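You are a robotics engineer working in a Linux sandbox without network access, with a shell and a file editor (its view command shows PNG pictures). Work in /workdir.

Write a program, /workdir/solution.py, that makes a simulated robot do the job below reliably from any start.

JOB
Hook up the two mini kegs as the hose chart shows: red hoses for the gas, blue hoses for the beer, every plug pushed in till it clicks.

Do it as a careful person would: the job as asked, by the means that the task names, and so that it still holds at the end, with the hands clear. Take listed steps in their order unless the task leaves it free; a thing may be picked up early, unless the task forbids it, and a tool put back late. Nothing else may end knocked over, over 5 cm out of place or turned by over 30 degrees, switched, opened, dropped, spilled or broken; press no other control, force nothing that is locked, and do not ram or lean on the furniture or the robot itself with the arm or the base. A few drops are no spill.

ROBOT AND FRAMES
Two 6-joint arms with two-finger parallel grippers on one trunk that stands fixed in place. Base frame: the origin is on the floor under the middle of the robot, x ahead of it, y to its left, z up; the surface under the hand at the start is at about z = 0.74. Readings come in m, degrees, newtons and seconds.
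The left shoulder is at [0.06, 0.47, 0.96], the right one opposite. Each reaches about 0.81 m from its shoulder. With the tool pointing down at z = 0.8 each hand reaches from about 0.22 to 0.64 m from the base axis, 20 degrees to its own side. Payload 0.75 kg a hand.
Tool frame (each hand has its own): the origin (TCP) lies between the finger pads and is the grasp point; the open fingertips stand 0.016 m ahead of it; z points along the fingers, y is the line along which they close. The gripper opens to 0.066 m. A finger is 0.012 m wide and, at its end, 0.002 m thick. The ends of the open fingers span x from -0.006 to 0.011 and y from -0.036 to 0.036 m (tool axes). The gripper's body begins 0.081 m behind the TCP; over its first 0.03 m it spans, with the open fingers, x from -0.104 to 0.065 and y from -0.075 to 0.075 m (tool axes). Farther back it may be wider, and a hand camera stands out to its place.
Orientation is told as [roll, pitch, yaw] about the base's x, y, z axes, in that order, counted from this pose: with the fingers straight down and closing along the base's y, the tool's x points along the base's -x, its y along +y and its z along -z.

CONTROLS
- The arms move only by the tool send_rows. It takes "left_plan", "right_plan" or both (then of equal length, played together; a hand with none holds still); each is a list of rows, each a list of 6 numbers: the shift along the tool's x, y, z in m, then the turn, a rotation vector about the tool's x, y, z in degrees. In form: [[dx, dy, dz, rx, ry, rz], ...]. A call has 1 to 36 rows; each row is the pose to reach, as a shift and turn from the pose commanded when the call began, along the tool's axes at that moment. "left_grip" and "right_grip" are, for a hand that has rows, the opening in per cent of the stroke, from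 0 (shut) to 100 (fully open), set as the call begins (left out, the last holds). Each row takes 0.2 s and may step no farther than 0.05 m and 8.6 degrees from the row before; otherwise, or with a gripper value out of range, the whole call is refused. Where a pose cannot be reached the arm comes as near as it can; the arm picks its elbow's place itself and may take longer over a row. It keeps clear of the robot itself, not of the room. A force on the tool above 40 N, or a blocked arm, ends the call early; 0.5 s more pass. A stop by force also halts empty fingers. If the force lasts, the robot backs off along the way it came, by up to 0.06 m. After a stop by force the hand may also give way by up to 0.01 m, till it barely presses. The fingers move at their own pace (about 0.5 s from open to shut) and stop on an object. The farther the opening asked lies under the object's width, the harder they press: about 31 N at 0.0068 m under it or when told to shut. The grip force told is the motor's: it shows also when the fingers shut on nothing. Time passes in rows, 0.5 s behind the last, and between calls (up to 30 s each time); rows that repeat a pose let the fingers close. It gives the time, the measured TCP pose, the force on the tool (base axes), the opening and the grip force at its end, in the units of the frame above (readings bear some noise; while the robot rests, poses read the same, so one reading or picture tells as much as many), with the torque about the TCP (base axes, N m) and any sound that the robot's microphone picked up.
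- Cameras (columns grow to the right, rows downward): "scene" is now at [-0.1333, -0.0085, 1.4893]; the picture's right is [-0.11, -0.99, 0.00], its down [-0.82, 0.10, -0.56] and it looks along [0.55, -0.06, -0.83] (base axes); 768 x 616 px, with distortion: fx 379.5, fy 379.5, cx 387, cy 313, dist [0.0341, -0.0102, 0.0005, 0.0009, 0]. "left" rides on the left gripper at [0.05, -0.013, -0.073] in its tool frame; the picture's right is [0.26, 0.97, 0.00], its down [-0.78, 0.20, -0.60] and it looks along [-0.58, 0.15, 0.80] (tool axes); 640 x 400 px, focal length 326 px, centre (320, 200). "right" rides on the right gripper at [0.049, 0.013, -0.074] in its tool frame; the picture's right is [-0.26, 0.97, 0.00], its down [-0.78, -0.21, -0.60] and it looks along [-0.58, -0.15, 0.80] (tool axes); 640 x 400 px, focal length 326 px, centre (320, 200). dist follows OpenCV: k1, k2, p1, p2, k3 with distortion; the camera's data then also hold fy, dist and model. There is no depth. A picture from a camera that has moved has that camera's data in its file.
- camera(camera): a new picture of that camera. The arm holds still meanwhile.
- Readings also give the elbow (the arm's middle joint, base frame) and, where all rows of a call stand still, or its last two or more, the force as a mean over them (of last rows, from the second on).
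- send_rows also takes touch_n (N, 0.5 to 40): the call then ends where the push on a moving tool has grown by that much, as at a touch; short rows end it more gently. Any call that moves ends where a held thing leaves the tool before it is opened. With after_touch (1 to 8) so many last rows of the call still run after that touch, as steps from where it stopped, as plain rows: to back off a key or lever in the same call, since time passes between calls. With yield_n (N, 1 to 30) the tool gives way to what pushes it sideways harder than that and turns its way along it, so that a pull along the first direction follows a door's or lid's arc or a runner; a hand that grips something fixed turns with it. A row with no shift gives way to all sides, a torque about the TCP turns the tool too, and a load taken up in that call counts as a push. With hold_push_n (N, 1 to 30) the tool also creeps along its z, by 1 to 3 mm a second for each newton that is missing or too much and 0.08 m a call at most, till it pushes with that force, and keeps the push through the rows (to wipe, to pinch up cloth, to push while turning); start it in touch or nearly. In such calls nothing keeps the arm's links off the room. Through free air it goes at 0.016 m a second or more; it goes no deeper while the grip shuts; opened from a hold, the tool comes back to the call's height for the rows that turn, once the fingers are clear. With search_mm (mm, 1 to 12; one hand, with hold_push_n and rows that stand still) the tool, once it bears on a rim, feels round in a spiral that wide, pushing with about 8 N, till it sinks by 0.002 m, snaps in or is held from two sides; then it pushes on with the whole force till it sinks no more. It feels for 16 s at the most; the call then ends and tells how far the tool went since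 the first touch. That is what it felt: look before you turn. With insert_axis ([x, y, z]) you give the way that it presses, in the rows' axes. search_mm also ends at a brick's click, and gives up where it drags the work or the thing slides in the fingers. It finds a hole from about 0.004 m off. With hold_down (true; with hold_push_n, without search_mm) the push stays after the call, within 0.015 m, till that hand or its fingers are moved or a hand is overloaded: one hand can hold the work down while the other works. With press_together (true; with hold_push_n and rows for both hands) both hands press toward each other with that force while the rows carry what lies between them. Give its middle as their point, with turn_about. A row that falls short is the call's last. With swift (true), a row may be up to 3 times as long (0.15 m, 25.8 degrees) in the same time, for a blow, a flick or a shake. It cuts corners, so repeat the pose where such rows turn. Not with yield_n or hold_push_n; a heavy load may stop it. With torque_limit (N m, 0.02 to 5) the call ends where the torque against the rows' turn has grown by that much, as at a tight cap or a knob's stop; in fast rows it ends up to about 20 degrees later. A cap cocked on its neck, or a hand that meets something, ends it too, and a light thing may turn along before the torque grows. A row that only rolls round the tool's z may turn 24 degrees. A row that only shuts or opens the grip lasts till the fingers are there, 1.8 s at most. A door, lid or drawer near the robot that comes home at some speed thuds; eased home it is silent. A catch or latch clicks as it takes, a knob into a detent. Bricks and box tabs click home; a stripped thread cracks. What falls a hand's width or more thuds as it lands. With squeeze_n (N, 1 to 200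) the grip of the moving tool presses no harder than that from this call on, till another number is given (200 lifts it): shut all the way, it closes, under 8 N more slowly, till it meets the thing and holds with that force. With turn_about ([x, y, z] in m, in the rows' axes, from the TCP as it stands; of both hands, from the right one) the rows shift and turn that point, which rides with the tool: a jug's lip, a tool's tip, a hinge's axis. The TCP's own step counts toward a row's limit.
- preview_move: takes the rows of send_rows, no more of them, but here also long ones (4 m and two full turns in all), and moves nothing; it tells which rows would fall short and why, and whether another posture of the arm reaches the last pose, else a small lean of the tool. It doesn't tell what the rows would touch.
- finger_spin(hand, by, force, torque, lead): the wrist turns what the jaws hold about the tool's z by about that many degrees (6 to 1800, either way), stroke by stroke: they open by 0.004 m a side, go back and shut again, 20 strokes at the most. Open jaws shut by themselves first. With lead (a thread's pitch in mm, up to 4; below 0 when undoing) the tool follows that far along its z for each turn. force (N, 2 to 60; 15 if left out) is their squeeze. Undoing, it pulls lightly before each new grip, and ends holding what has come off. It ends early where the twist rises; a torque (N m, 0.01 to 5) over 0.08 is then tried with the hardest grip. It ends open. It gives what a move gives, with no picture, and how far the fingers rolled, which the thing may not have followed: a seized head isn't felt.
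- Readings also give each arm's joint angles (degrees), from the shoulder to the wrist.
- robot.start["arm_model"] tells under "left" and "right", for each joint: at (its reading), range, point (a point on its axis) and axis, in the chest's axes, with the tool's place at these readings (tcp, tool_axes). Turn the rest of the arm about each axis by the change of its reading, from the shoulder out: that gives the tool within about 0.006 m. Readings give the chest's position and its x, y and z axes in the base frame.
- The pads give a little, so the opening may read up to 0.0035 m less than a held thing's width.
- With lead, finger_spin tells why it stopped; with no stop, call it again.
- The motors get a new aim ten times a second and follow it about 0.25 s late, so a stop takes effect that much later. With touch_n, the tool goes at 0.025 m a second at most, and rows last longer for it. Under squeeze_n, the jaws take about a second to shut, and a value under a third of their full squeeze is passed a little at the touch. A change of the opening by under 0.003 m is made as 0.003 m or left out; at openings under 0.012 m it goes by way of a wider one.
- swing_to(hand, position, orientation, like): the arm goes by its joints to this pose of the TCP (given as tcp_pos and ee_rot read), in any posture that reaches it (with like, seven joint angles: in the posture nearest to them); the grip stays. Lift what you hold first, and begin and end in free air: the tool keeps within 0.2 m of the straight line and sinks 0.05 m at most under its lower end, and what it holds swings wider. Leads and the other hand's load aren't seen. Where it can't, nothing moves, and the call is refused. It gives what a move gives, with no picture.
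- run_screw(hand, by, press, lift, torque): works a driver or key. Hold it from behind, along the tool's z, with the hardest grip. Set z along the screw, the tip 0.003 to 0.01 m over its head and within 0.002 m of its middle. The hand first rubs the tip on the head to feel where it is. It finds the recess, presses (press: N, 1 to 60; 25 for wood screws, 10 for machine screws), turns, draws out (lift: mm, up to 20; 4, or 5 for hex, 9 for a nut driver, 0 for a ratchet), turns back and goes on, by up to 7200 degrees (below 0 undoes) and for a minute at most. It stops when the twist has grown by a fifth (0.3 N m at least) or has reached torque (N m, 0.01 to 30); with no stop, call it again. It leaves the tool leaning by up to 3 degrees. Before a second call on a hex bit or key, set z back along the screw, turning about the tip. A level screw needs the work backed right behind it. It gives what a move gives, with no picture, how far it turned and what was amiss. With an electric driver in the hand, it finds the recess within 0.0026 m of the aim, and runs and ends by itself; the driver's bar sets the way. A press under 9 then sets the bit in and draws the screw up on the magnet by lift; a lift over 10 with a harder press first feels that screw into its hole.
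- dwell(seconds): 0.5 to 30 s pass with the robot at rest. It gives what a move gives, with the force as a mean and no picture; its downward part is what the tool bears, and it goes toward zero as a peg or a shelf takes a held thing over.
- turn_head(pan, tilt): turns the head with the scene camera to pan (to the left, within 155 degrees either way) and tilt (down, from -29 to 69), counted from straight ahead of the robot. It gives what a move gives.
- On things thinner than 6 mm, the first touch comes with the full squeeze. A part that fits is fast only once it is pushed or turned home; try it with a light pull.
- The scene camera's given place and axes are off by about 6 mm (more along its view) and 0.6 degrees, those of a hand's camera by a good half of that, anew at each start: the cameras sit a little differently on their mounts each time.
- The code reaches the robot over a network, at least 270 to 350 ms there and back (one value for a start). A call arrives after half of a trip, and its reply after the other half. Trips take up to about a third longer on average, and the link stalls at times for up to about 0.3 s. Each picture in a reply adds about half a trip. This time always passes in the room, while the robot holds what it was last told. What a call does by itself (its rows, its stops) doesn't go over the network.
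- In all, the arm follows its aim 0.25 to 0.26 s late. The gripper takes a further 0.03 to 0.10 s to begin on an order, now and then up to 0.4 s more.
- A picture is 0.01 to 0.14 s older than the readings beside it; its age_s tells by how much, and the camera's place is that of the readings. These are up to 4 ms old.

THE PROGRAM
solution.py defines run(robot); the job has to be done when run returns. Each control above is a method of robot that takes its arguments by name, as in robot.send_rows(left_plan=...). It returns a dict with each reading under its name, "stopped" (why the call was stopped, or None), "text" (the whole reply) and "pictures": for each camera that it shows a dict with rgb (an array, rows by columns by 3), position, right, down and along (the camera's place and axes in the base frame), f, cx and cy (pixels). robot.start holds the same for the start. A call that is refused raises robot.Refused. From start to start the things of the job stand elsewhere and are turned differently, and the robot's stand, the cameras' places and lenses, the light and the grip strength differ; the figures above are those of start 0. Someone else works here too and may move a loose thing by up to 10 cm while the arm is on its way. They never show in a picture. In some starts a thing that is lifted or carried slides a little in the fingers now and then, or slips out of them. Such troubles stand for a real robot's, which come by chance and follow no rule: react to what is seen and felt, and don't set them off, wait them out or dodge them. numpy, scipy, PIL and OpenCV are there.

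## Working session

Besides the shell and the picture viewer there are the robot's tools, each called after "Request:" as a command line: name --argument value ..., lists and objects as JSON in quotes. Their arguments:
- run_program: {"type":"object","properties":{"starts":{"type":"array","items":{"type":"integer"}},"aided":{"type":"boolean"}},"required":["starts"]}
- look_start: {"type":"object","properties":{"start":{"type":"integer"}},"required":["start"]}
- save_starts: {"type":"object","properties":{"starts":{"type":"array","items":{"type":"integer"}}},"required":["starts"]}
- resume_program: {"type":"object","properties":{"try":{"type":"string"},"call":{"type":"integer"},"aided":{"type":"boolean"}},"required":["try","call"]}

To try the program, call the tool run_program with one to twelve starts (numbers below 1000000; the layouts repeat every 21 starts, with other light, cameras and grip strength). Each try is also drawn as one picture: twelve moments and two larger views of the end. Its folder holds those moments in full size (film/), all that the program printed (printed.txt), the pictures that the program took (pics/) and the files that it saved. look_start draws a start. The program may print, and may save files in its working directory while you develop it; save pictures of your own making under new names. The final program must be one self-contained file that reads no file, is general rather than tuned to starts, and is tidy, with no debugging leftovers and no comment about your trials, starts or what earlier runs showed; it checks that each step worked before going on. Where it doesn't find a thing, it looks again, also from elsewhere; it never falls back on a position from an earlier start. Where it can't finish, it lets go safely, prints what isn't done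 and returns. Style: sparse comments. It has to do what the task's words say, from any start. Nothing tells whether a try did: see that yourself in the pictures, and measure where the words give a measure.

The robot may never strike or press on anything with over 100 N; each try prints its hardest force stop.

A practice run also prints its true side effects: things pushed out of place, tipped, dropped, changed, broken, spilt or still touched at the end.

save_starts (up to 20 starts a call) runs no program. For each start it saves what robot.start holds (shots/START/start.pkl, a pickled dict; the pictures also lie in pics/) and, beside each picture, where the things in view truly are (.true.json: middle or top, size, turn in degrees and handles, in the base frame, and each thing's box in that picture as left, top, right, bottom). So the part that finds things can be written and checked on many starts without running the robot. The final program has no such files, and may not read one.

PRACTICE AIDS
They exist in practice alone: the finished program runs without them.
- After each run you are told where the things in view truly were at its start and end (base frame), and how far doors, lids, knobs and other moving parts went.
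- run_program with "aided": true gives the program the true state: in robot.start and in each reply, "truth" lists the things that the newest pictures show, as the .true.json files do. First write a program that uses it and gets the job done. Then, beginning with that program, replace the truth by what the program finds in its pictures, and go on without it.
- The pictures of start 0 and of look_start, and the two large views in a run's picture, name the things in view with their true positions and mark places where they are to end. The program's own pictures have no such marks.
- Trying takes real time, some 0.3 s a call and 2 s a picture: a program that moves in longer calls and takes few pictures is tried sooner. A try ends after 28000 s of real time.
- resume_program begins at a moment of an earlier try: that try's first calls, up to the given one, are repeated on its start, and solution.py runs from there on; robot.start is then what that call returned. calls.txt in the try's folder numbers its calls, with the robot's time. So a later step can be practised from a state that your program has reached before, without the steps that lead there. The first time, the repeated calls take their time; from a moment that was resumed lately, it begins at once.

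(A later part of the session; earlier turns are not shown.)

```bash
cd /workdir/dev; cat build.sh; wc -l p_*.py; cat p_base.py p_view.py
```

```text
cd /workdir/dev; cat p_base.py p_view.py p_scene.py p_arm.py p_room.py p_job.py > ../solution.py
if [ "$1" = final ]; then grep -v '#D$' ../solution.py > /tmp/s.py; mv /tmp/s.py ../solution.py; fi
python3 -m py_compile ../solution.py && wc -l ../solution.py
  166 p_arm.py
   70 p_base.py
  440 p_job.py
  168 p_room.py
  111 p_scene.py
  266 p_view.py
 1221 total
"""Hooks up two mini kegs: three red gas hoses and two blue beer hoses, as on the hose chart."""
import itertools
from collections import namedtuple

import cv2
import numpy as np
from scipy import ndimage, sparse
from scipy.sparse.csgraph import dijkstra
from scipy.spatial.transform import Rotation

UP = np.array([0.0, 0.0, 1.0])
TOOL_DOWN = np.diag([-1.0, 1.0, -1.0])
BENCH, SPLITTER_TOP, KEG_TOP = 0.74, 0.822, 0.923
KEG_SPAN = 0.028
SOCKETS = ('regulator OUT', 'splitter IN', 'splitter PALE', 'splitter STOUT', 'pale keg GAS', 'pale keg BEER',
           'stout keg GAS', 'stout keg BEER', 'tap PALE', 'tap STOUT')
HOSES = (('blue', 'tap STOUT', 'stout keg BEER'), ('blue', 'tap PALE', 'pale keg BEER'),
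         ('red', 'splitter PALE', 'pale keg GAS'), ('red', 'splitter STOUT', 'stout keg GAS'),
         ('red', 'regulator OUT', 'splitter IN'))
HOSE_LENGTH = 0.43

# A plug (its axis points to the tip) or a socket's ring (its axis points up), and how well it fits the picture.
Part = namedtuple('Part', 'centre axis score', defaults=[1.0])


class Trouble(Exception):
    """A step did not work."""


def norm(v):
    return np.linalg.norm(v, axis=-1)


def unit(v):
    v = np.asarray(v, float)
    return v / np.maximum(norm(v), 1e-12)[..., None]


def rot(vector):
    return cv2.Rodrigues(np.asarray(vector, float))[0]


def rotvec(R):
    return Rotation.from_matrix(R).as_rotvec()


def angle(a, b):
    return np.degrees(np.arccos(np.clip(np.sum(unit(a) * unit(b), -1), -1, 1)))


def turn_onto(a, b):
    return rot(unit(np.cross(a, b)) * np.radians(angle(a, b)))


def level(azimuth):
    return np.array([np.cos(azimuth), np.sin(azimuth), 0.0])


def bearing(v):
    return np.arctan2(v[1], v[0])


def wrapped(radians):
    return (radians + np.pi) % (2 * np.pi) - np.pi


def across(d):
    a = unit(np.cross(d, UP if abs(d[2]) < 0.9 else [1.0, 0, 0]))
    return a, np.cross(d, a)


# ---------------------------------------------------------------- pictures

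class View:
    """A picture with its camera, and maps of how red and how blue each pixel is."""

    def __init__(self, pic):
        self.rgb = np.asarray(pic['rgb'], np.float32)
        self.pos = np.array(pic['position'], float)
        self.R = Rotation.from_matrix(np.column_stack([pic['right'], pic['down'], pic['along']])).as_matrix()
        self.f = float(pic['f'])
        self.K = np.array([[self.f, 0, pic['cx']], [0, pic.get('fy', self.f), pic['cy']], [0, 0, 1.0]])
        self.K[:2, 2] -= 0.5
        self.dist = np.array(pic.get('dist', np.zeros(5)), float)
        self.smooth = cv2.GaussianBlur(self.rgb, (0, 0), 0.7)
        self.colour = {colour: tint(self.smooth, colour) for colour in ('red', 'blue')}

    def project(self, points):
        c = (np.asarray(points, float) - self.pos) @ self.R
        z = np.maximum(c[..., 2], 1e-3)
        x, y = c[..., 0] / z, c[..., 1] / z
        if self.dist.any():
            k1, k2, p1, p2, k3 = self.dist[:5]
            r2 = np.minimum(x * x + y * y, 3.0)
            g = 1 + r2 * (k1 + r2 * (k2 + r2 * k3))
            x, y = (x * g + 2 * p1 * x * y + p2 * (r2 + 2 * x * x), y * g + 2 * p2 * x * y + p1 * (r2 + 2 * y * y))
        return np.stack([self.K[0, 0] * x + self.K[0, 2], self.K[1, 1] * y + self.K[1, 2]], -1)

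    def rays(self, uv):
        uv = np.asarray(uv, float)
        n = cv2.undistortPoints(uv.reshape(-1, 1, 2), self.K, self.dist).reshape(uv.shape)
        return unit(np.concatenate([n, np.ones(n.shape[:-1] + (1,))], -1) @ self.R.T)

    def at_height(self, uv, z):
        d = self.rays(uv)
        return self.pos + d * ((z - self.pos[2]) / d[..., 2])[..., None]

    def depth(self, points):
        return (np.asarray(points) - self.pos) @ self.R[:, 2]

    def shows(self, uv, margin=0):
        h, w = self.rgb.shape[:2]
        return ((uv >= margin) & (uv <= np.array([w, h]) - 1 - margin)).all(-1)


def tint(rgb, colour):
    """How surely pixels have the hoses' red or blue, from 0 to 1."""
    r, g, b = rgb[..., 0], rgb[..., 1], rgb[..., 2]
    if colour == 'red':
        strength = (r - g - 1.2 * np.abs(g - b)) / (r + g + 20)
    else:
        strength = np.minimum(b - r, 2.2 * (b - g)) / (b + r + 20)
    return np.clip((strength - 0.08) / 0.24, 0, 1)


def sample(image, uv):
    flat = np.asarray(uv, np.float32).reshape(-1, 2)
    parts = [cv2.remap(image, flat[None, i:i + 30000], None, cv2.INTER_LINEAR, borderMode=cv2.BORDER_REPLICATE)[0]
             for i in range(0, len(flat), 30000)]
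    return np.concatenate(parts).reshape(uv.shape[:-1] + image.shape[2:])


def edge_profiles(view, colour, uv, normal, coloured, reach):
    """How clear an edge is (0 to 1) at each half pixel along each normal, and where exactly it lies."""
    t = np.arange(-reach - 2.5, reach + 2.51, 0.5)
    line = uv[:, None] + t[None, :, None] * normal[:, None]
    tangent = (normal[:, ::-1] * [1, -1])[:, None]
    rgb = sum(sample(view.smooth, line + k * tangent) for k in (-1, 0, 1)) / 3
    i = np.arange(5, len(t) - 5)
    slope = norm(rgb[:, 2:] - rgb[:, :-2])
    before, here, after = slope[:, i - 2], slope[:, i - 1], slope[:, i]
    peak = (here >= before) & (here > after)
    place = t[i] + 0.25 * (after - before) / np.where(peak, 2 * here - before - after + 1e-6, np.inf)
    clear = 1 - np.exp(-(here / (3 + 0.04 * norm(rgb[:, i]))) ** 2)
    s = tint(rgb, colour)
    drop = (s[:, i - 5] + s[:, i - 3] - s[:, i + 3] - s[:, i + 5]) / 2
    clear = clear * np.where(coloured[:, None], np.clip(2 * drop, 0, 1), 1)
    return place, clear * peak * view.shows(line[:, i], 1)


def fit_outline(view, colour, outline, centre, axis, sd_axis, reach, prior=None):
    """Moves a model with a centre and an axis till its outline lies on the picture's edges."""
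    prior = axis if prior is None else prior
    stiff = np.r_[np.full(3, 1 / 0.01), np.full(2, 1 / np.radians(sd_axis)), 1 / 0.1] ** 2
    swell = score = 0.0
    for reach in (reach, reach, max(2, reach // 2), 2, 2):
        if view.depth(centre) < 0.04:
            return Part(centre, axis, 0.0)
        points, tangents, outward, coloured = outline(view, centre, axis)
        uv = view.project(points)
        normal = unit(view.project(points + 1e-5 * tangents) - uv)[:, ::-1] * [1, -1]
        normal *= np.sign(np.sum(normal * (view.project(points + 1e-5 * outward) - uv), 1))[:, None]
        place, clear = edge_profiles(view, colour, uv, normal, coloured, reach)
        a, b = across(axis)
        arm = points - centre
        moves = [np.broadcast_to(e, arm.shape) for e in np.eye(3)] + [np.cross(a, arm), np.cross(b, arm)]
        J = [np.sum((view.project(points + 1e-5 * m) - uv) * normal, 1) / 1e-5 for m in moves]
        J = np.column_stack(J + [coloured])
        back = np.cross(axis, prior)
        pull = stiff * np.r_[0, 0, 0, back @ a, back @ b, -swell]
        place = place - swell * coloured[:, None]
        x = np.zeros(6)
        for share in (1, 0.7, 0.5, 0.35, 0.25, 0.2):
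            width = share * reach
            miss = place - (J @ x)[:, None]
            near = clear * np.exp(-0.5 * (miss / width) ** 2)
            near *= np.where(coloured, 1, min(1, 0.8 / width))[:, None] / (near.sum(1, keepdims=True) + 0.2) / width
            x = np.linalg.solve(J.T @ (J * near.sum(1)[:, None]) + np.diag(stiff), J.T @ (near * place).sum(1) + pull)
        centre, axis, swell = centre + x[:3], rot(x[3] * a + x[4] * b) @ axis, swell + x[5]
        match = (clear * np.exp(-0.5 * (miss / 0.7) ** 2)).max(1)
        score = match.mean() * min(1, 2 * match[coloured].mean())
    return Part(centre, axis, float(score))


# A plug's profile: (place along the axis from the middle of its coloured body towards the tip, radius).
PROFILE = 0.001 * np.array([(28, 0), (28, 2.6), (27, 3.75), (14.5, 3.75), (14.5, 7.9), (13, 9), (7, 9), (3.5, 8.4),
                            (0, 8.4), (-3.5, 9), (-11.85, 9), (-14.8, 5.9), (-20.8, 5), (-20.8, 0)])
BODY = (np.arange(13) >= 3) & (np.arange(13) <= 10)
RIMS = np.array([1, 2, 3, 4, 5, 10, 11, 12])
SIDES = {2: 9, 5: 6, 7: 2, 9: 7, 10: 3, 11: 4}
TIP = PROFILE[0, 0]
RING_RADII = 0.011, 0.0055


def plug_outline(view, centre, axis, held=False):
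    """Visible points on a plug's outline and colour borders, with tangents and outward directions."""
    eye = view.pos - centre
    e1 = unit(eye - (eye @ axis) * axis)
    frame = np.array([axis, e1, np.cross(axis, e1)])
    eye = frame @ eye
    run = unit(np.diff(PROFILE, axis=0))
    normals = run[:, ::-1] * [1, -1]

    def spun(flat, phi):
        return np.stack([flat[..., 0] + 0 * phi, flat[..., 1] * np.cos(phi), flat[..., 1] * np.sin(phi)], -1)

    rim = np.concatenate([np.full(int(PROFILE[k, 1] * 4400), k) for k in RIMS])
    phi = np.concatenate([(np.arange(n) + 0.5) * 2 * np.pi / n for n in np.bincount(rim)[RIMS]])
    points = spun(PROFILE[rim], phi)
    first, second = [np.sum(spun(normals[k], phi) * (eye - points), 1) > 0 for k in (rim - 1, rim)]
    border = BODY[rim - 1] != BODY[rim]
    keep = np.where(border, first & second, first != second) | (first & second & (rim == 4))
    forward = np.where(border, BODY[rim], second)
    coloured = (BODY[rim] | border) & ~((rim <= 5) & (eye[0] > PROFILE[4, 0]))
    parts = [[v[keep] for v in (points, spun(np.array([0, 1.0]), phi + np.pi / 2),
                                spun(np.where(forward[:, None], -run[rim], run[rim - 1]), phi), coloured)]]
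    face = np.repeat(list(SIDES), list(SIDES.values()))
    share = np.concatenate([(np.arange(n) + 0.5) / n for n in SIDES.values()])[:, None]
    flat = PROFILE[face] * (1 - share) + PROFILE[face + 1] * share
    cos = (np.sum(normals[face] * flat, 1) - normals[face, 0] * eye[0]) / (normals[face, 1] * max(eye[1], 1e-4))
    keep = (np.abs(cos) < 0.98) & ~(held & BODY[face] & (flat[:, 0] > -0.005))
    for sign in (1, -1):
        phi = sign * np.arccos(np.clip(cos, -1, 1))
        parts.append([v[keep] for v in (spun(flat, phi), spun(run[face], phi), spun(normals[face], phi), BODY[face])])
    points, tangents, outward, coloured = [np.concatenate(v) for v in zip(*parts)]
    sight = points[:, None] + unit(eye - points)[:, None] * np.arange(0.001, 0.04, 0.0015)[:, None]
    inside = np.interp(-sight[..., 0], -PROFILE[:, 0], PROFILE[:, 1]) - 0.0003 > norm(sight[..., 1:])
    seen = ~inside.any(1)
    return centre + points[seen] @ frame, tangents[seen] @ frame, outward[seen] @ frame, coloured[seen]


def held_outline(view, centre, axis):
    return plug_outline(view, centre, axis, held=True)


def fit_held(view, colour, centre, axis, hinge):
    """The plug between the fingers, which may have pivoted about their closing line."""
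    ray = unit(centre - view.pos)
    starts = [(centre + ray * far, rot(hinge * turn) @ axis) for turn in (0, -0.15, 0.15) for far in (0, -0.003, 0.003)]
    fits = [fit_outline(view, colour, held_outline, *start, 15, 5, axis) for start in starts]
    if max(fit.score for fit in fits) < 0.7:
        for turn, slide, far in itertools.product((0, -0.3, 0.3, -0.6, 0.6), (0, -0.005, 0.005, -0.01, 0.01), (-0.003, 0.003)):
            turned = rot(hinge * turn) @ axis
            fits.append(fit_outline(view, colour, held_outline, centre + slide * turned + ray * far, turned, 15, 7))
    return max(fits, key=lambda fit: fit.score)


def ring_outline(view, centre, axis):
    a, b = across(axis)
    phi = np.r_[np.arange(64) / 64, np.arange(24) / 24][:, None] * 2 * np.pi
    out = np.cos(phi) * a + np.sin(phi) * b
    radius, sign = np.repeat([RING_RADII, (1, -1)], (64, 24), 1)[..., None]
    return centre + radius * out, np.cross(axis, out), sign * out, np.ones(len(out), bool)


def grid_points(view, centre, radius, step, depths):
    """Places round a guess: across the line of sight on a grid, along it at shares of the distance."""
    ray = centre - view.pos
    a, b = across(unit(ray))
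    t = np.arange(-radius, radius + 1e-9, step)
    u, v = [w.ravel() for w in np.meshgrid(t, t)]
    near = np.hypot(u, v) <= radius
    plane = ray + u[near, None] * a + v[near, None] * b
    return view.pos + np.concatenate([plane * share for share in depths])


def best_apart(view, places, scores, count, least, apart):
    """Indices of the best-scoring places that lie apart in the picture."""
    uv, scores, found = view.project(places), scores.copy(), []
    while len(found) < count and scores.max() > least:
        found.append(scores.argmax())
        scores[norm(uv - uv[found[-1]]) < apart * view.f / view.depth(places[found[-1]])] = -9
    return found


def template_score(view, colour, places, parts):
    """Weighted sum over parts (weight, offsets) of the colour found at each place plus the offsets."""
    uv = view.project(places)
    middle = places.mean(0)
    scale = (view.depth(middle) / view.depth(places))[:, None, None]
    total = 0
    for weight, offsets in parts:
        shift = view.project(middle + offsets) - view.project(middle)
        total = total + weight * sample(view.colour[colour], uv[:, None] + scale * shift).mean(1)
    return total * view.shows(uv)


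def find_rings(view, colour, guess, axis, radius):
    """Socket rings near a guess, as (centre, axis, score)."""
    a, b = across(axis)
    phi = np.arange(16)[:, None] * np.pi / 8
    circle = np.cos(phi) * a + np.sin(phi) * b
    parts = [(1, 0.0083 * circle), (-0.8, 0.0135 * circle), (-0.5, 0.0025 * circle[::4])]
    spread = min(0.3, radius / norm(guess - view.pos))
    places = grid_points(view, guess, radius, 0.001 + radius / 100, 1 + spread * np.linspace(-1, 1, 5))
    scores = template_score(view, colour, places, parts)
    return [fit_outline(view, colour, ring_outline, places[i], axis, 4, 4)
            for i in best_apart(view, places, scores, 7, 0.2, 0.008)]


def plug_template(ray, axis):
    side = unit(np.cross(axis, ray))
    along = np.cross(ray, side)
    sin, cos = axis @ along, abs(axis @ ray)
    half = 0.0135 * sin + 0.0075 * cos

    def at(s, t):
        return np.array([a * along + b * side for a in s for b in t])

    return [(1, at(np.linspace(-0.7, 0.7, 4) * half, (-0.0062, 0.0062))),
            (-0.7, at(np.linspace(-0.7, 0.7, 3) * half, (-0.0115, 0.0115))),
            (-0.3, at((half + 0.004,), (-0.006, 0, 0.006))),
            (-0.3, at((-0.0175 * sin - 0.005 * cos,), (-0.003, 0.003))),
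            (0.2, at((-0.026 * sin - 0.005 * cos, -0.032 * sin - 0.005 * cos), (0,)))]


def find_plugs(view, colour, guess, axis, radius, sd_axis):
    """Plugs near a guess, as (centre, axis, score). The axis points to the tip."""
    ray = unit(guess - view.pos)
    spread = min(0.3, radius / norm(guess - view.pos))
    places = grid_points(view, guess, radius, 0.002, 1 + spread * np.linspace(-1, 1, 5))
    places = places[sample(cv2.blur(view.colour[colour], (9, 9)), view.project(places)) > 0.3]
    if not len(places):
        return []
    turns = np.radians(np.arange(-min(2 * sd_axis, 165), min(2 * sd_axis, 180) + 1, 15))
    axes = [rot(ray * t) @ axis for t in turns - turns[np.abs(turns).argmin()]]
    scores = np.array([template_score(view, colour, places, plug_template(ray, a)) for a in axes])
    found = []
    for i in best_apart(view, places, scores.max(0), 3, 0.45, 0.012):
        a = axes[scores[:, i].argmax()]
        reach = max(3, int(0.0028 * view.f / view.depth(places[i])))
        tips = (0, -0.4, 0.4, -0.8, 0.8)[:1 + 2 * (sd_axis > 12) + 2 * (sd_axis > 24)]
        found.append(max((fit_outline(view, colour, plug_outline, places[i], rot(unit(np.cross(a, ray)) * t) @ a,
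                                      sd_axis, reach) for t in tips), key=lambda fit: fit.score))
    return found
```

```bash
cd /workdir/dev; cat p_scene.py p_arm.py
```

```text
# ---------------------------------------------------------------- the bench, from the head

def circle(radius, count):
    phi = np.arange(count) * 2 * np.pi / count
    return radius * np.column_stack([np.cos(phi), np.sin(phi), 0 * phi])


def level_grid(xs, ys, z, step):
    x, y = np.meshgrid(np.arange(*xs, step), np.arange(*ys, step), indexing='ij')
    return np.stack([x, y, np.full(x.shape, z)], -1)


def patch_score(view, colour, places, parts):
    return sum(weight * sample(view.colour[colour], view.project(places[..., None, :] + offsets)).mean(-1)
               for weight, offsets in parts)


def ring_score(view, colour, places):
    round_about = np.vstack([circle(0.018, 8)[[0, 1, 2, 6, 7]], circle(0.026, 4)[:1]])
    return patch_score(view, colour, places, [(1, circle(0.0068, 8)), (-1, round_about)])


def find_kegs(view, xs, ys):
    """Both kegs' (gas, beer) sockets and scores, the pale ale keg first."""
    grid = level_grid(xs, ys, KEG_TOP, 0.003)
    label = [(1, np.array([[0, y, z] for y in (-0.012, 0, 0.012) for z in (-0.006, -0.016)]))]
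    maps = {}
    for colour in ('red', 'blue'):
        maps[colour] = ring_score(view, colour, grid), patch_score(view, colour, grid, label)
    yaws = np.radians(np.arange(-60, 61, 5))
    scores = np.zeros((len(yaws),) + grid.shape[:2])
    for score, yaw in zip(scores, yaws):
        for colour, side in (('red', 1), ('blue', -1)):
            for image, place in zip(maps[colour], ([0, side * KEG_SPAN, 0], [-0.016, side * 0.024, 0])):
                shift = -(rot(UP * yaw) @ place)[:2] / 0.003
                score += np.sqrt(np.clip(ndimage.shift(image, shift, order=1), 0, 1) + 0.02) / 4
    scores -= 0.06 * yaws[:, None, None] ** 2
    kegs = []
    for _ in range(2):
        k, i, j = np.unravel_index(scores.argmax(), scores.shape)
        half = rot(UP * yaws[k]) @ [0, KEG_SPAN, 0]
        kegs.append((grid[i, j] + half, grid[i, j] - half, scores[k, i, j]))
        scores[:, np.abs(grid[..., 1] - grid[i, j, 1]) < 0.1] = -1

    def yellow(keg):
        wall = (keg[0] + keg[1]) / 2 + circle(0.06, 48)[16:33, None] - np.arange(0.09, 0.15, 0.01)[:, None] * UP
        r, g, b = sample(view.smooth, view.project(wall.reshape(-1, 3))).T
        return np.mean((r > g) & (g > 1.8 * b + 10))

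    return sorted(kegs, key=yellow, reverse=True)


def find_sockets(view):
    """The ten sockets by name, and the weakest score among the four pieces of equipment and the splitter."""
    def best_row(colour, grid, offsets):
        scores = np.mean([ring_score(view, colour, grid + offset) for offset in offsets], 0)
        return grid.reshape(-1, 3)[scores.argmax()], scores.max()

    def near(place, radius):
        return level_grid(*[(v - radius, v + radius) for v in place[:2]], place[2], 0.002)

    row = np.array([[0, 0, 0], [0, -0.052, 0], [0, -0.104, 0]])
    regulator, taps = np.array([0, 0.074, 0.077]), np.array([[0.027, -0.56, 0.07], [0.027, -0.64, 0.07]])
    grid = level_grid((0.38, 0.72), (-0.05, 0.6), SPLITTER_TOP, 0.003)
    scores = sum(ndimage.maximum_filter(ring_score(view, colour, grid + offset), size)
                 for colour, offsets, size in (('red', row, 1), ('red', [regulator], 5), ('blue', taps, 7))
                 for offset in offsets)
    inlet, a = best_row('red', near(grid.reshape(-1, 3)[scores.argmax()], 0.01), row)
    outlet, b = best_row('red', near(inlet + regulator, 0.012), row[:1])
    tap, c = best_row('blue', near(inlet + taps[0], 0.025), taps - taps[0])
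    pale, stout = find_kegs(view, (inlet[0] - 0.13, inlet[0] + 0.1), (tap[1] + 0.04, inlet[1] - 0.13))
    places = [outlet, *(inlet + row), *pale[:2], *stout[:2], *(tap + taps - taps[0])]
    return dict(zip(SOCKETS, places)), (a, b, c, pale[2], stout[2])


def find_bench_plugs(view, colour, back):
    """Plugs on the bench in front of x = back, best first."""
    grid = level_grid((0.12, back), (-0.75, 0.75), BENCH + 0.01, 0.002)
    thick = cv2.GaussianBlur(sample(view.colour[colour], view.project(grid)), (0, 0), 2.6)
    thick -= cv2.medianBlur((255 * thick).astype(np.uint8), 31) / 255
    white = np.clip((view.smooth.min(-1) / (cv2.blur(view.smooth.max(-1), (9, 9)) + 5) - 0.7) / 0.3, 0, 1)
    found = []
    for peak in grid[(thick == ndimage.maximum_filter(thick, 7)) & (thick > 0.45)]:
        places = peak + level_grid((-0.004, 0.005), (-0.006, 0.007), 0, 0.002).reshape(-1, 3)
        ray = unit(peak - view.pos)
        fits = []
        for heading, dip in itertools.product(circle(1, 36), (0, 0.6)):
            axis = heading * np.cos(dip) - UP * np.sin(dip)
            collar = sample(white, view.project(places - 0.0185 * axis))
            scores = template_score(view, colour, places, plug_template(ray, axis)) + 0.3 * collar - 0.1 * dip
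            fits.append(Part(places[scores.argmax()], axis, float(scores.max())))
        found.append(max(fits, key=lambda fit: fit.score))
    found.sort(key=lambda fit: -fit.score)
    ends = np.array([[centre, centre - 0.0185 * axis] for centre, axis, _ in found])
    return [fit for i, fit in enumerate(found) if fit.score > 0.55 and (norm(ends[:i] - ends[i]) > [0.014, 0.009]).all()]


def gaps_from(view, colour, start, goals):
    """For each goal, how far the best way to it from the start has to leave the hoses of this colour."""
    uv = view.project(np.vstack([start, goals])).round().astype(int)
    uv = np.clip(uv, 0, np.array(view.rgb.shape[1::-1]) - 1)
    low, high = np.maximum(uv.min(0) - 90, 0), uv.max(0) + 90
    cost = 1.03 - np.clip(2.5 * view.colour[colour][low[1]:high[1], low[0]:high[0]], 0, 1)
    node = np.arange(cost.size).reshape(cost.shape)
    pairs = [(node[:-1], node[1:]), (node[:, :-1], node[:, 1:]), (node[:-1, :-1], node[1:, 1:]), (node[1:, :-1], node[:-1, 1:])]
    a, b = [np.concatenate([pair[k].ravel() for pair in pairs]) for k in (0, 1)]
    graph = sparse.csr_matrix(((cost.flat[a] + cost.flat[b]) / 2, (a, b)), (cost.size, cost.size))
    nodes = node[uv[:, 1] - low[1], uv[:, 0] - low[0]]
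    return dijkstra(graph, directed=False, indices=nodes[0])[nodes[1:]] * view.depth(start) / view.f

# ---------------------------------------------------------------- arms

JOINTS = [0, 1, 3, 4, 5, 6]
STIFFNESS = np.array([160.0, 220.0, 370.0, 35.0, 105.0, 12.0])


def between(a, b, step, degrees):
    """Even steps from one pose to another."""
    shift, turn = b[0] - a[0], rotvec(b[1] @ a[1].T)
    n = int(max(norm(shift) / step, np.degrees(norm(turn)) / degrees)) + 1
    return [(a[0] + shift * t, rot(turn * t) @ a[1]) for t in np.arange(1, n + 1) / n]


class Arm:
    """Kinematics and motion of one arm. It keeps track of the pose that was last commanded."""

    def __init__(self, job, side):
        self.job, self.side = job, side
        start = job.robot.start
        model = start['arm_model'][side]
        at = np.radians(model['at'])[JOINTS]
        self.range = np.radians(model['range'])[JOINTS]
        points = np.array(model['point'])[JOINTS] + start['chest position']
        axes = unit(model['axis'])[JOINTS]
        tcp = np.array(model['tcp']) + start['chest position']
        self.shoulder = points[1]
        upper, fore = points[2] - points[1], points[4] - points[2]
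        self.lengths = norm(upper), norm(fore), norm(tcp - points[4])
        out = unit((points[4] - points[1]) * [1, 1, 0])
        side_axis = np.cross(UP, out)
        self.signs = np.sign([axes[0] @ UP, axes[1] @ side_axis, axes[2] @ side_axis, axes[3] @ fore,
                              axes[4] @ side_axis, axes[5] @ (tcp - points[4])])
        self.zero = np.zeros(6)
        self.zero = at - self.joints_for(tcp, Rotation.from_matrix(np.transpose(model['tool_axes'])).as_matrix())
        self.aim, self.aim_known = self.pose, False
        self.left = 1 if side == 'left' else -1

    def chain(self, q):
        """Joint places, joint axes and the tool's pose."""
        a = (q - self.zero) * self.signs
        X, Y = np.eye(3)[:2]
        base = rot(UP * a[0])
        upper = base @ rot(Y * a[1])
        fore = upper @ rot(Y * a[2])
        roll = fore @ rot(X * a[3])
        hand = roll @ rot(Y * a[4]) @ rot(X * a[5])
        elbow = self.shoulder + upper[:, 0] * self.lengths[0]
        wrist = elbow + fore[:, 0] * self.lengths[1]
        places = np.array([self.shoulder, self.shoulder, elbow, wrist, wrist, wrist])
        axes = np.array([UP, base[:, 1], base[:, 1], fore[:, 0], roll[:, 1], hand[:, 0]]) * self.signs[:, None]
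        return places, axes, wrist + hand[:, 0] * self.lengths[2], hand[:, ::-1] * [-1, 1, 1]

    def pose_for(self, q):
        return self.chain(q)[2:]

    def joints_for(self, p, R):
        """The elbow-up, wrist-down solution, or None out of reach."""
        l1, l2, l3 = self.lengths
        w = p - R[:, 2] * l3 - self.shoulder
        d = norm(w)
        if not 0.1 < d < l1 + l2:
            return None
        yaw = np.arctan2(w[1], w[0])
        lift = -np.arctan2(w[2], np.hypot(w[0], w[1])) - np.arccos((l1 * l1 + d * d - l2 * l2) / (2 * l1 * d))
        bend = np.pi - np.arccos((l1 * l1 + l2 * l2 - d * d) / (2 * l1 * l2))
        M = (rot(UP * yaw) @ rot([0, lift + bend, 0])).T @ (R * [-1, 1, 1])[:, ::-1]
        wrist = np.arctan2(M[1, 0], -M[2, 0]), np.arccos(np.clip(M[0, 0], -1, 1)), np.arctan2(M[0, 1], M[0, 2])
        return np.r_[yaw, lift, bend, wrist] * self.signs + self.zero

    def jacobian(self, q):
        places, axes, p, _ = self.chain(q)
        return np.cross(axes, p - places).T

    def reading(self, name):
        return self.job.state[f'{self.side}_{name}']

    @property
    def pose(self):
        turn = Rotation.from_euler('xyz', self.reading('ee_rot'), degrees=True).as_matrix()
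        return np.array(self.reading('tcp_pos'), float), turn @ TOOL_DOWN

    @property
    def q(self):
        q = self.joints_for(*self.pose)
        return np.radians(self.reading('joint angles'))[JOINTS] if q is None else q

    def slack(self, q):
        """Middle and half width of the band in which a joint's aim can move while friction holds the joint."""
        reach = norm((self.pose_for(q)[0] - self.shoulder)[:2])
        middle = np.array([0, -2.6 * reach, -0.35, 0, 0, 0]) * self.signs
        return np.radians(middle), np.radians([0.17, 0.25 + 1.5 * reach, 0.42, 0.22, 0.3, 0.22])

    def strain(self, p, R):
        """How awkward a pose is: 0 well within reach, infinite out of it."""
        q = self.joints_for(p, R)
        if q is None:
            return np.inf
        spare = np.degrees(np.r_[np.minimum(q - self.range[:, 0], self.range[:, 1] - q), (q - self.zero)[[2, 4]]])
        least, ample = np.array([[2, 1.5, 2, 2, 2, 2, 16, 9], [10, 5, 5, 10, 10, 12, 50, 30]])
        return np.inf if (spare < least).any() else 3 * np.sum(np.clip((ample - spare) / (ample - least), 0, 1) ** 2)

    def swing(self, p, R):
        orientation = Rotation.from_matrix(R @ TOOL_DOWN).as_euler('xyz', degrees=True)
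        reply = self.job.call('swing_to', hand=self.side, position=list(p), orientation=list(orientation))
        self.aim, self.aim_known = (np.array(p, float), R), not reply['stopped']

    def send(self, aims, grip=None):
        aims = [pose for a, b in zip([self.aim] + aims, aims) for pose in between(a, b, 0.048, 8.3)]
        for i in range(0, len(aims), 36):
            p0, R0 = self.aim
            order = {f'{self.side}_plan': [[*R0.T @ (p - p0), *np.degrees(rotvec(R0.T @ R))] for p, R in aims[i:i + 36]]}
            if grip is not None:
                order[f'{self.side}_grip'] = grip
            reply = self.job.call('send_rows', **order)
            self.aim = aims[i:i + 36][-1]
            if reply['stopped']:
                self.aim, self.aim_known = self.pose_for(self.q + self.slack(self.q)[0]), False
                raise Trouble(f'the {self.side} arm was stopped: {reply["stopped"]}')

    def grip(self, opening):
        self.send([self.aim] * 3, opening)

    def solve(self, p, R):
        q = self.joints_for(p, R)
        if q is None:
            raise Trouble(f"a place is out of the {self.side} arm's reach")
        return q

    def trace(self, poses, grip=None):
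        """Moves through the poses, leading each joint's aim past the friction that holds the joint back."""
        q, aims = self.q, []
        lead = self.solve(*self.aim) - q
        for pose in poses:
            goal = self.solve(*pose)
            middle, half = self.slack(goal)
            share = np.clip(np.abs(goal - q) / np.radians(0.06), 0, 1)
            lead = lead + share * (middle + half * np.sign(goal - q) - lead)
            aims.append(self.pose_for(goal + lead))
            q = goal
        self.send(aims + aims[-1:] * 2, grip)

    def nudge(self, p, R, step=0.02, grip=None):
        self.trace(between(self.pose, (p, R), step, 4), grip)

    def sweep(self, p, R):
        """The poses on a straight line of the joints from here to there."""
        a, b = self.q, self.solve(p, R)
        n = int(max(norm(p - self.pose[0]) / 0.025, np.degrees(np.abs(b - a).max()) / 5)) + 1
        return [self.pose_for(a + (b - a) * t) for t in np.arange(1, n + 1) / n]

    def press(self, down, force, sideways, turns):
        """Pushes along a direction while a small sideways force circles round, so that nothing stays wedged."""
        q, (p, R) = self.q, self.pose
        middle, half = self.slack(q)
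        sink = self.solve(p + 0.002 * down, R) - q
        base = q + sink + middle + 0.5 * half * np.clip(sink / np.radians(0.1), -1, 1)
        phi = np.arange(8 * turns + 1) * np.pi / 4
        size = sideways * np.clip(np.minimum(1.5 * phi / phi[-1], phi[::-1]), 0, 1)
        a, b = across(down)
        forces = force * down + size[:, None] * (np.cos(phi)[:, None] * a + np.sin(phi)[:, None] * b)
        self.send([self.pose_for(base + lead) for lead in forces @ self.jacobian(q) / STIFFNESS])

    def relax(self):
        rest = self.pose_for(self.q + self.slack(self.q)[0])
        self.send(between(self.aim, rest, 0.01, 4) + [rest] * 2)
```

```bash
cd /workdir/dev; cat p_room.py
```

```text
# ---------------------------------------------------------------- planning

# The hand as boxes in tool axes (x from, x to, y from, y to, z from, z to): fingers, rail, camera, mount, wrist.
HAND = 0.001 * np.array([(-8, 14, -16, 16, -12, 12), (-13, 22, -22, 22, -35, -12), (-20, 30, -40, 40, -81, -35),
                         (-30, 30, -75, 75, -111, -81), (30, 66, -27, 1, -105, -62), (-104, -30, -21, 21, -135, -85),
                         (-45, 45, -45, 45, -245, -111)]).reshape(-1, 3, 2)
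HAND_CORNERS = np.array([corner for box in HAND[2:] for corner in itertools.product(*box)])
FINGER_ENDS = np.array([[x, y, 0.016] for x in (0, 0.011) for y in (-0.017, 0.017)])
GRASP_POINT = np.array([0.002, 0, 0.007])


def beads(radius, *points):
    """Balls (x, y, z, radius) along a line of points."""
    rows = [np.linspace(a, b, int(norm(b - a) / radius) + 2) for a, b in zip(points, points[1:])]
    return np.pad(np.vstack(rows), ((0, 0), (0, 1)), constant_values=radius)


def hose_beads(a, b):
    """Balls along the likely course of a hose between two plugs."""
    t = np.linspace(0, 1, 30)[:, None]
    start, end = a.centre - 0.02 * a.axis, b.centre - 0.02 * b.axis
    curves = [(1 - t) ** 2 * (1 + 2 * t) * start + t ** 2 * (3 - 2 * t) * end
              - 3 * h * t * (1 - t) * ((1 - t) * a.axis + t * b.axis) for h in np.arange(0.04, 0.3, 0.02)]
    curve = min(curves, key=lambda c: abs(norm(np.diff(c, axis=0)).sum() - HOSE_LENGTH))
    return np.pad(curve, ((0, 0), (0, 1)), constant_values=0.004)


def seated(socket):
    return Part(socket + 0.0145 * UP, -UP)


def equipment_beads(sockets, filled):
    outlet, inlet, _, last, *kegs, pale, stout = [sockets[name] for name in SOCKETS]
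    rows = [beads(0.018, outlet + [0, -0.005, -0.018], outlet + [0, 0.05, -0.018], outlet + [-0.02, 0.05, -0.018]),
            beads(0.02, outlet + [0, 0.04, -0.03], outlet + [0, 0.04, -0.15])]
    rows += [beads(0.019, inlet + [0, 0.012, -z], last + [0, -0.012, -z]) for z in (0.018, 0.055)]
    for gas, beer in (kegs[:2], kegs[2:]):
        middle = (gas + beer) / 2
        rows += [beads(0.017, gas - 0.015 * UP, beer - 0.015 * UP), beads(0.066, middle - 0.078 * UP, middle - 0.18 * UP)]
    rows += [beads(0.02, pale + [x, 0.02, -z], stout + [x, -0.02, -z])
             for x, z in ((0, 0.019), (-0.022, 0.019), (-0.022, 0.06), (-0.022, 0.11))]
    for tap in (pale, stout):
        rows += [beads(0.009, tap + [-0.0725, 0, 0.03], tap + [-0.0725, 0, -0.03]),
                 beads(0.013, tap + [-0.045, 0, -0.045], tap + [-0.075, 0, -0.045], tap + [-0.09, 0, -0.08])]
    rows += [beads(0.01, sockets[name] + 0.008 * UP, sockets[name] + 0.03 * UP) for name in filled]
    return np.vstack(rows)


class Room:
    """What one arm has to keep clear of: the equipment, and if it can the hoses."""

    def __init__(self, arm, hard, hoses, shift):
        self.arm = arm
        self.hard, self.hoses = hard + [*shift, 0], [hose + [*shift, 0] for hose in hoses]
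        self.boxes = HAND.copy()
        self.boxes[:, 1] = np.sort(HAND[:, 1] * arm.left)

    def gap(self, balls, p, R, first_box=0):
        local, boxes = ((balls[:, :3] - p) @ R)[:, None], self.boxes[first_box:]
        out = np.maximum(boxes[..., 0] - local, local - boxes[..., 1])
        return (norm(np.maximum(out, 0)) + np.minimum(out.max(-1), 0) - balls[:, 3:]).min()

    def cost(self, p, R, margin=0.03, first_box=0):
        cost = self.arm.strain(p, R)
        if np.isfinite(cost):
            cost += 12 * max(0, 1 - self.gap(self.hard, p, R, first_box) / margin) ** 2
            cost += sum(0.6 * max(0, 1 - self.gap(hose, p, R, 2) / 0.015) ** 2 for hose in self.hoses)
        return cost

    def grasp(self, plug, pitch, near=None):
        """The best grasp of a plug as (cost, p, R). The pitch is the plug's wanted angle from the tool's x to its z."""
        centre, axis = plug[:2]
        rear = max(0, -axis[2])
        floor = centre[2] - max(0.009 + 0.01 * rear, 0.003 + TIP * rear)
        top = across(axis)[1] * -1
        best = np.inf, None, None
        for roll, tilt in itertools.product(np.arange(-180, 180, 12), pitch + np.array([0, -5, 5, -10, -20, -35])):
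            over = rot(axis * np.radians(roll)) @ top
            z = axis * np.sin(np.radians(tilt)) - over * np.cos(np.radians(tilt))
            y = np.cross(axis, over)
            R = np.column_stack([np.cross(y, z), y, z])
            p = centre - R @ GRASP_POINT
            lift = max(0, floor - 0.0005 - p[2] - (FINGER_ENDS @ R[2]).min())
            if lift > 0.004 * max(over[2], 0) or p[2] + (HAND_CORNERS @ R[2]).min() < floor + 0.012:
                continue
            p = p + over * lift / max(over[2], 0.1)
            cost = (lift / 0.002) ** 2 + min(((tilt - pitch) / 7) ** 2, 10) + 0.8 * (1 - over[2])
            if near is not None:
                cost += norm(rotvec(R @ near.T)) ** 2 / 0.1
            if cost < best[0]:
                cost += self.cost(p, R) + 0.3 * self.cost(*backed(p, R, 0.1), 0.04)
                best = min(best, (cost, p, R), key=lambda option: option[0])
        return best

    def insertion(self, socket, held):
        """The best direction for the hand to face at a socket, as (cost, azimuth)."""
        natural, options = bearing(socket - self.arm.shoulder), []
        for azimuth in np.radians(np.arange(-90, 91, 4)):
            R = upright(held, azimuth)
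            cost = (azimuth - natural) ** 2 + self.cost(*holding(held, socket - 0.009 * UP, R), 0.022, 1)
            if np.isfinite(cost):
                cost += 0.3 * self.cost(*holding(held, socket + 0.045 * UP, R)) + 0.3 * self.cost(*lookout(socket, azimuth, self.arm, 1))
            options.append((cost, azimuth))
        return min(options)

    def route(self, poses):
        """The poses, bent upward or towards the robot where they come too close to something."""
        bump = np.sqrt(np.abs(np.sin(np.pi * np.arange(1, len(poses) + 1) / len(poses))))
        options = []
        for back, up in itertools.product((0, 0.05, 0.1), (0, 0.05, 0.1, 0.16)):
            path = [(p + k * np.array([-back, 0, up]), R) for (p, R), k in zip(poses, bump)]
            options.append((np.mean([self.cost(*pose, 0.05) for pose in path]) + 2 * (back + up), path))
            if options[0][0] < 0.1:
                break
        return min(options, key=lambda option: option[0])


def backed(p, R, distance):
    return p + R @ [0.2 * distance, 0, -distance], R


def facing(azimuth, dip):
    """The tool pointing that way and that far below level, with its camera underneath."""
    z = level(azimuth) * np.cos(dip) - UP * np.sin(dip)
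    y = level(azimuth + np.pi / 2)
    return np.column_stack([np.cross(y, z), y, z])


def upright(held, azimuth, up=UP):
    R = facing(azimuth, np.radians(held_pitch(held)))
    return turn_onto(R @ held.axis, -up) @ R


def held_pitch(held):
    return np.degrees(np.arctan2(held.axis[2], held.axis[0]))


def tip_of(plug):
    return plug.centre + TIP * plug.axis


def holding(held, tip, R):
    return tip - R @ tip_of(held), R


def lookout(socket, azimuth, arm, view):
    """A pose whose camera sees the socket past the fingers and the held plug."""
    slope, aside, distance = ((-0.27, -0.25, 0.22), (-0.22, 0.22, 0.22), (-0.22, 0.3, 0.29), (-0.27, -0.3, 0.29))[view]
    R = facing(azimuth, np.radians(43))
    return socket - R @ ([0.05, -0.013 * arm.left, -0.073] + distance * unit([slope, aside * arm.left, 1])), R


def carry_path(start, held, end):
    """Poses between two, such that the hose stays on its side of the hand instead of swinging over it."""
    def described(p, R):
        hose = -R @ held.axis
        azimuth = bearing((turn_onto(hose, UP) @ R)[:, 2])
        return np.r_[p + R @ tip_of(held), azimuth, wrapped(bearing(hose) - azimuth), np.radians(angle(hose, UP))]

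    a, b = described(*start), described(*end)
    if b[5] < 0.35:
        b[4] = a[4]
    n = int(max(norm(b[:3] - a[:3]) / 0.02, np.abs(b[3:] - a[3:]).max() / 0.07)) + 1
    steps = [(x[:3], rot(level(x[3] + x[4] + np.pi / 2) * x[5]) @ upright(held, x[3])) for x in np.linspace(a, b, n + 1)[1:]]
    rest = rotvec(end[1] @ steps[-1][1].T)
    return [holding(held, tip, rot(rest * (i + 1) / n) @ R) for i, (tip, R) in enumerate(steps)]
```

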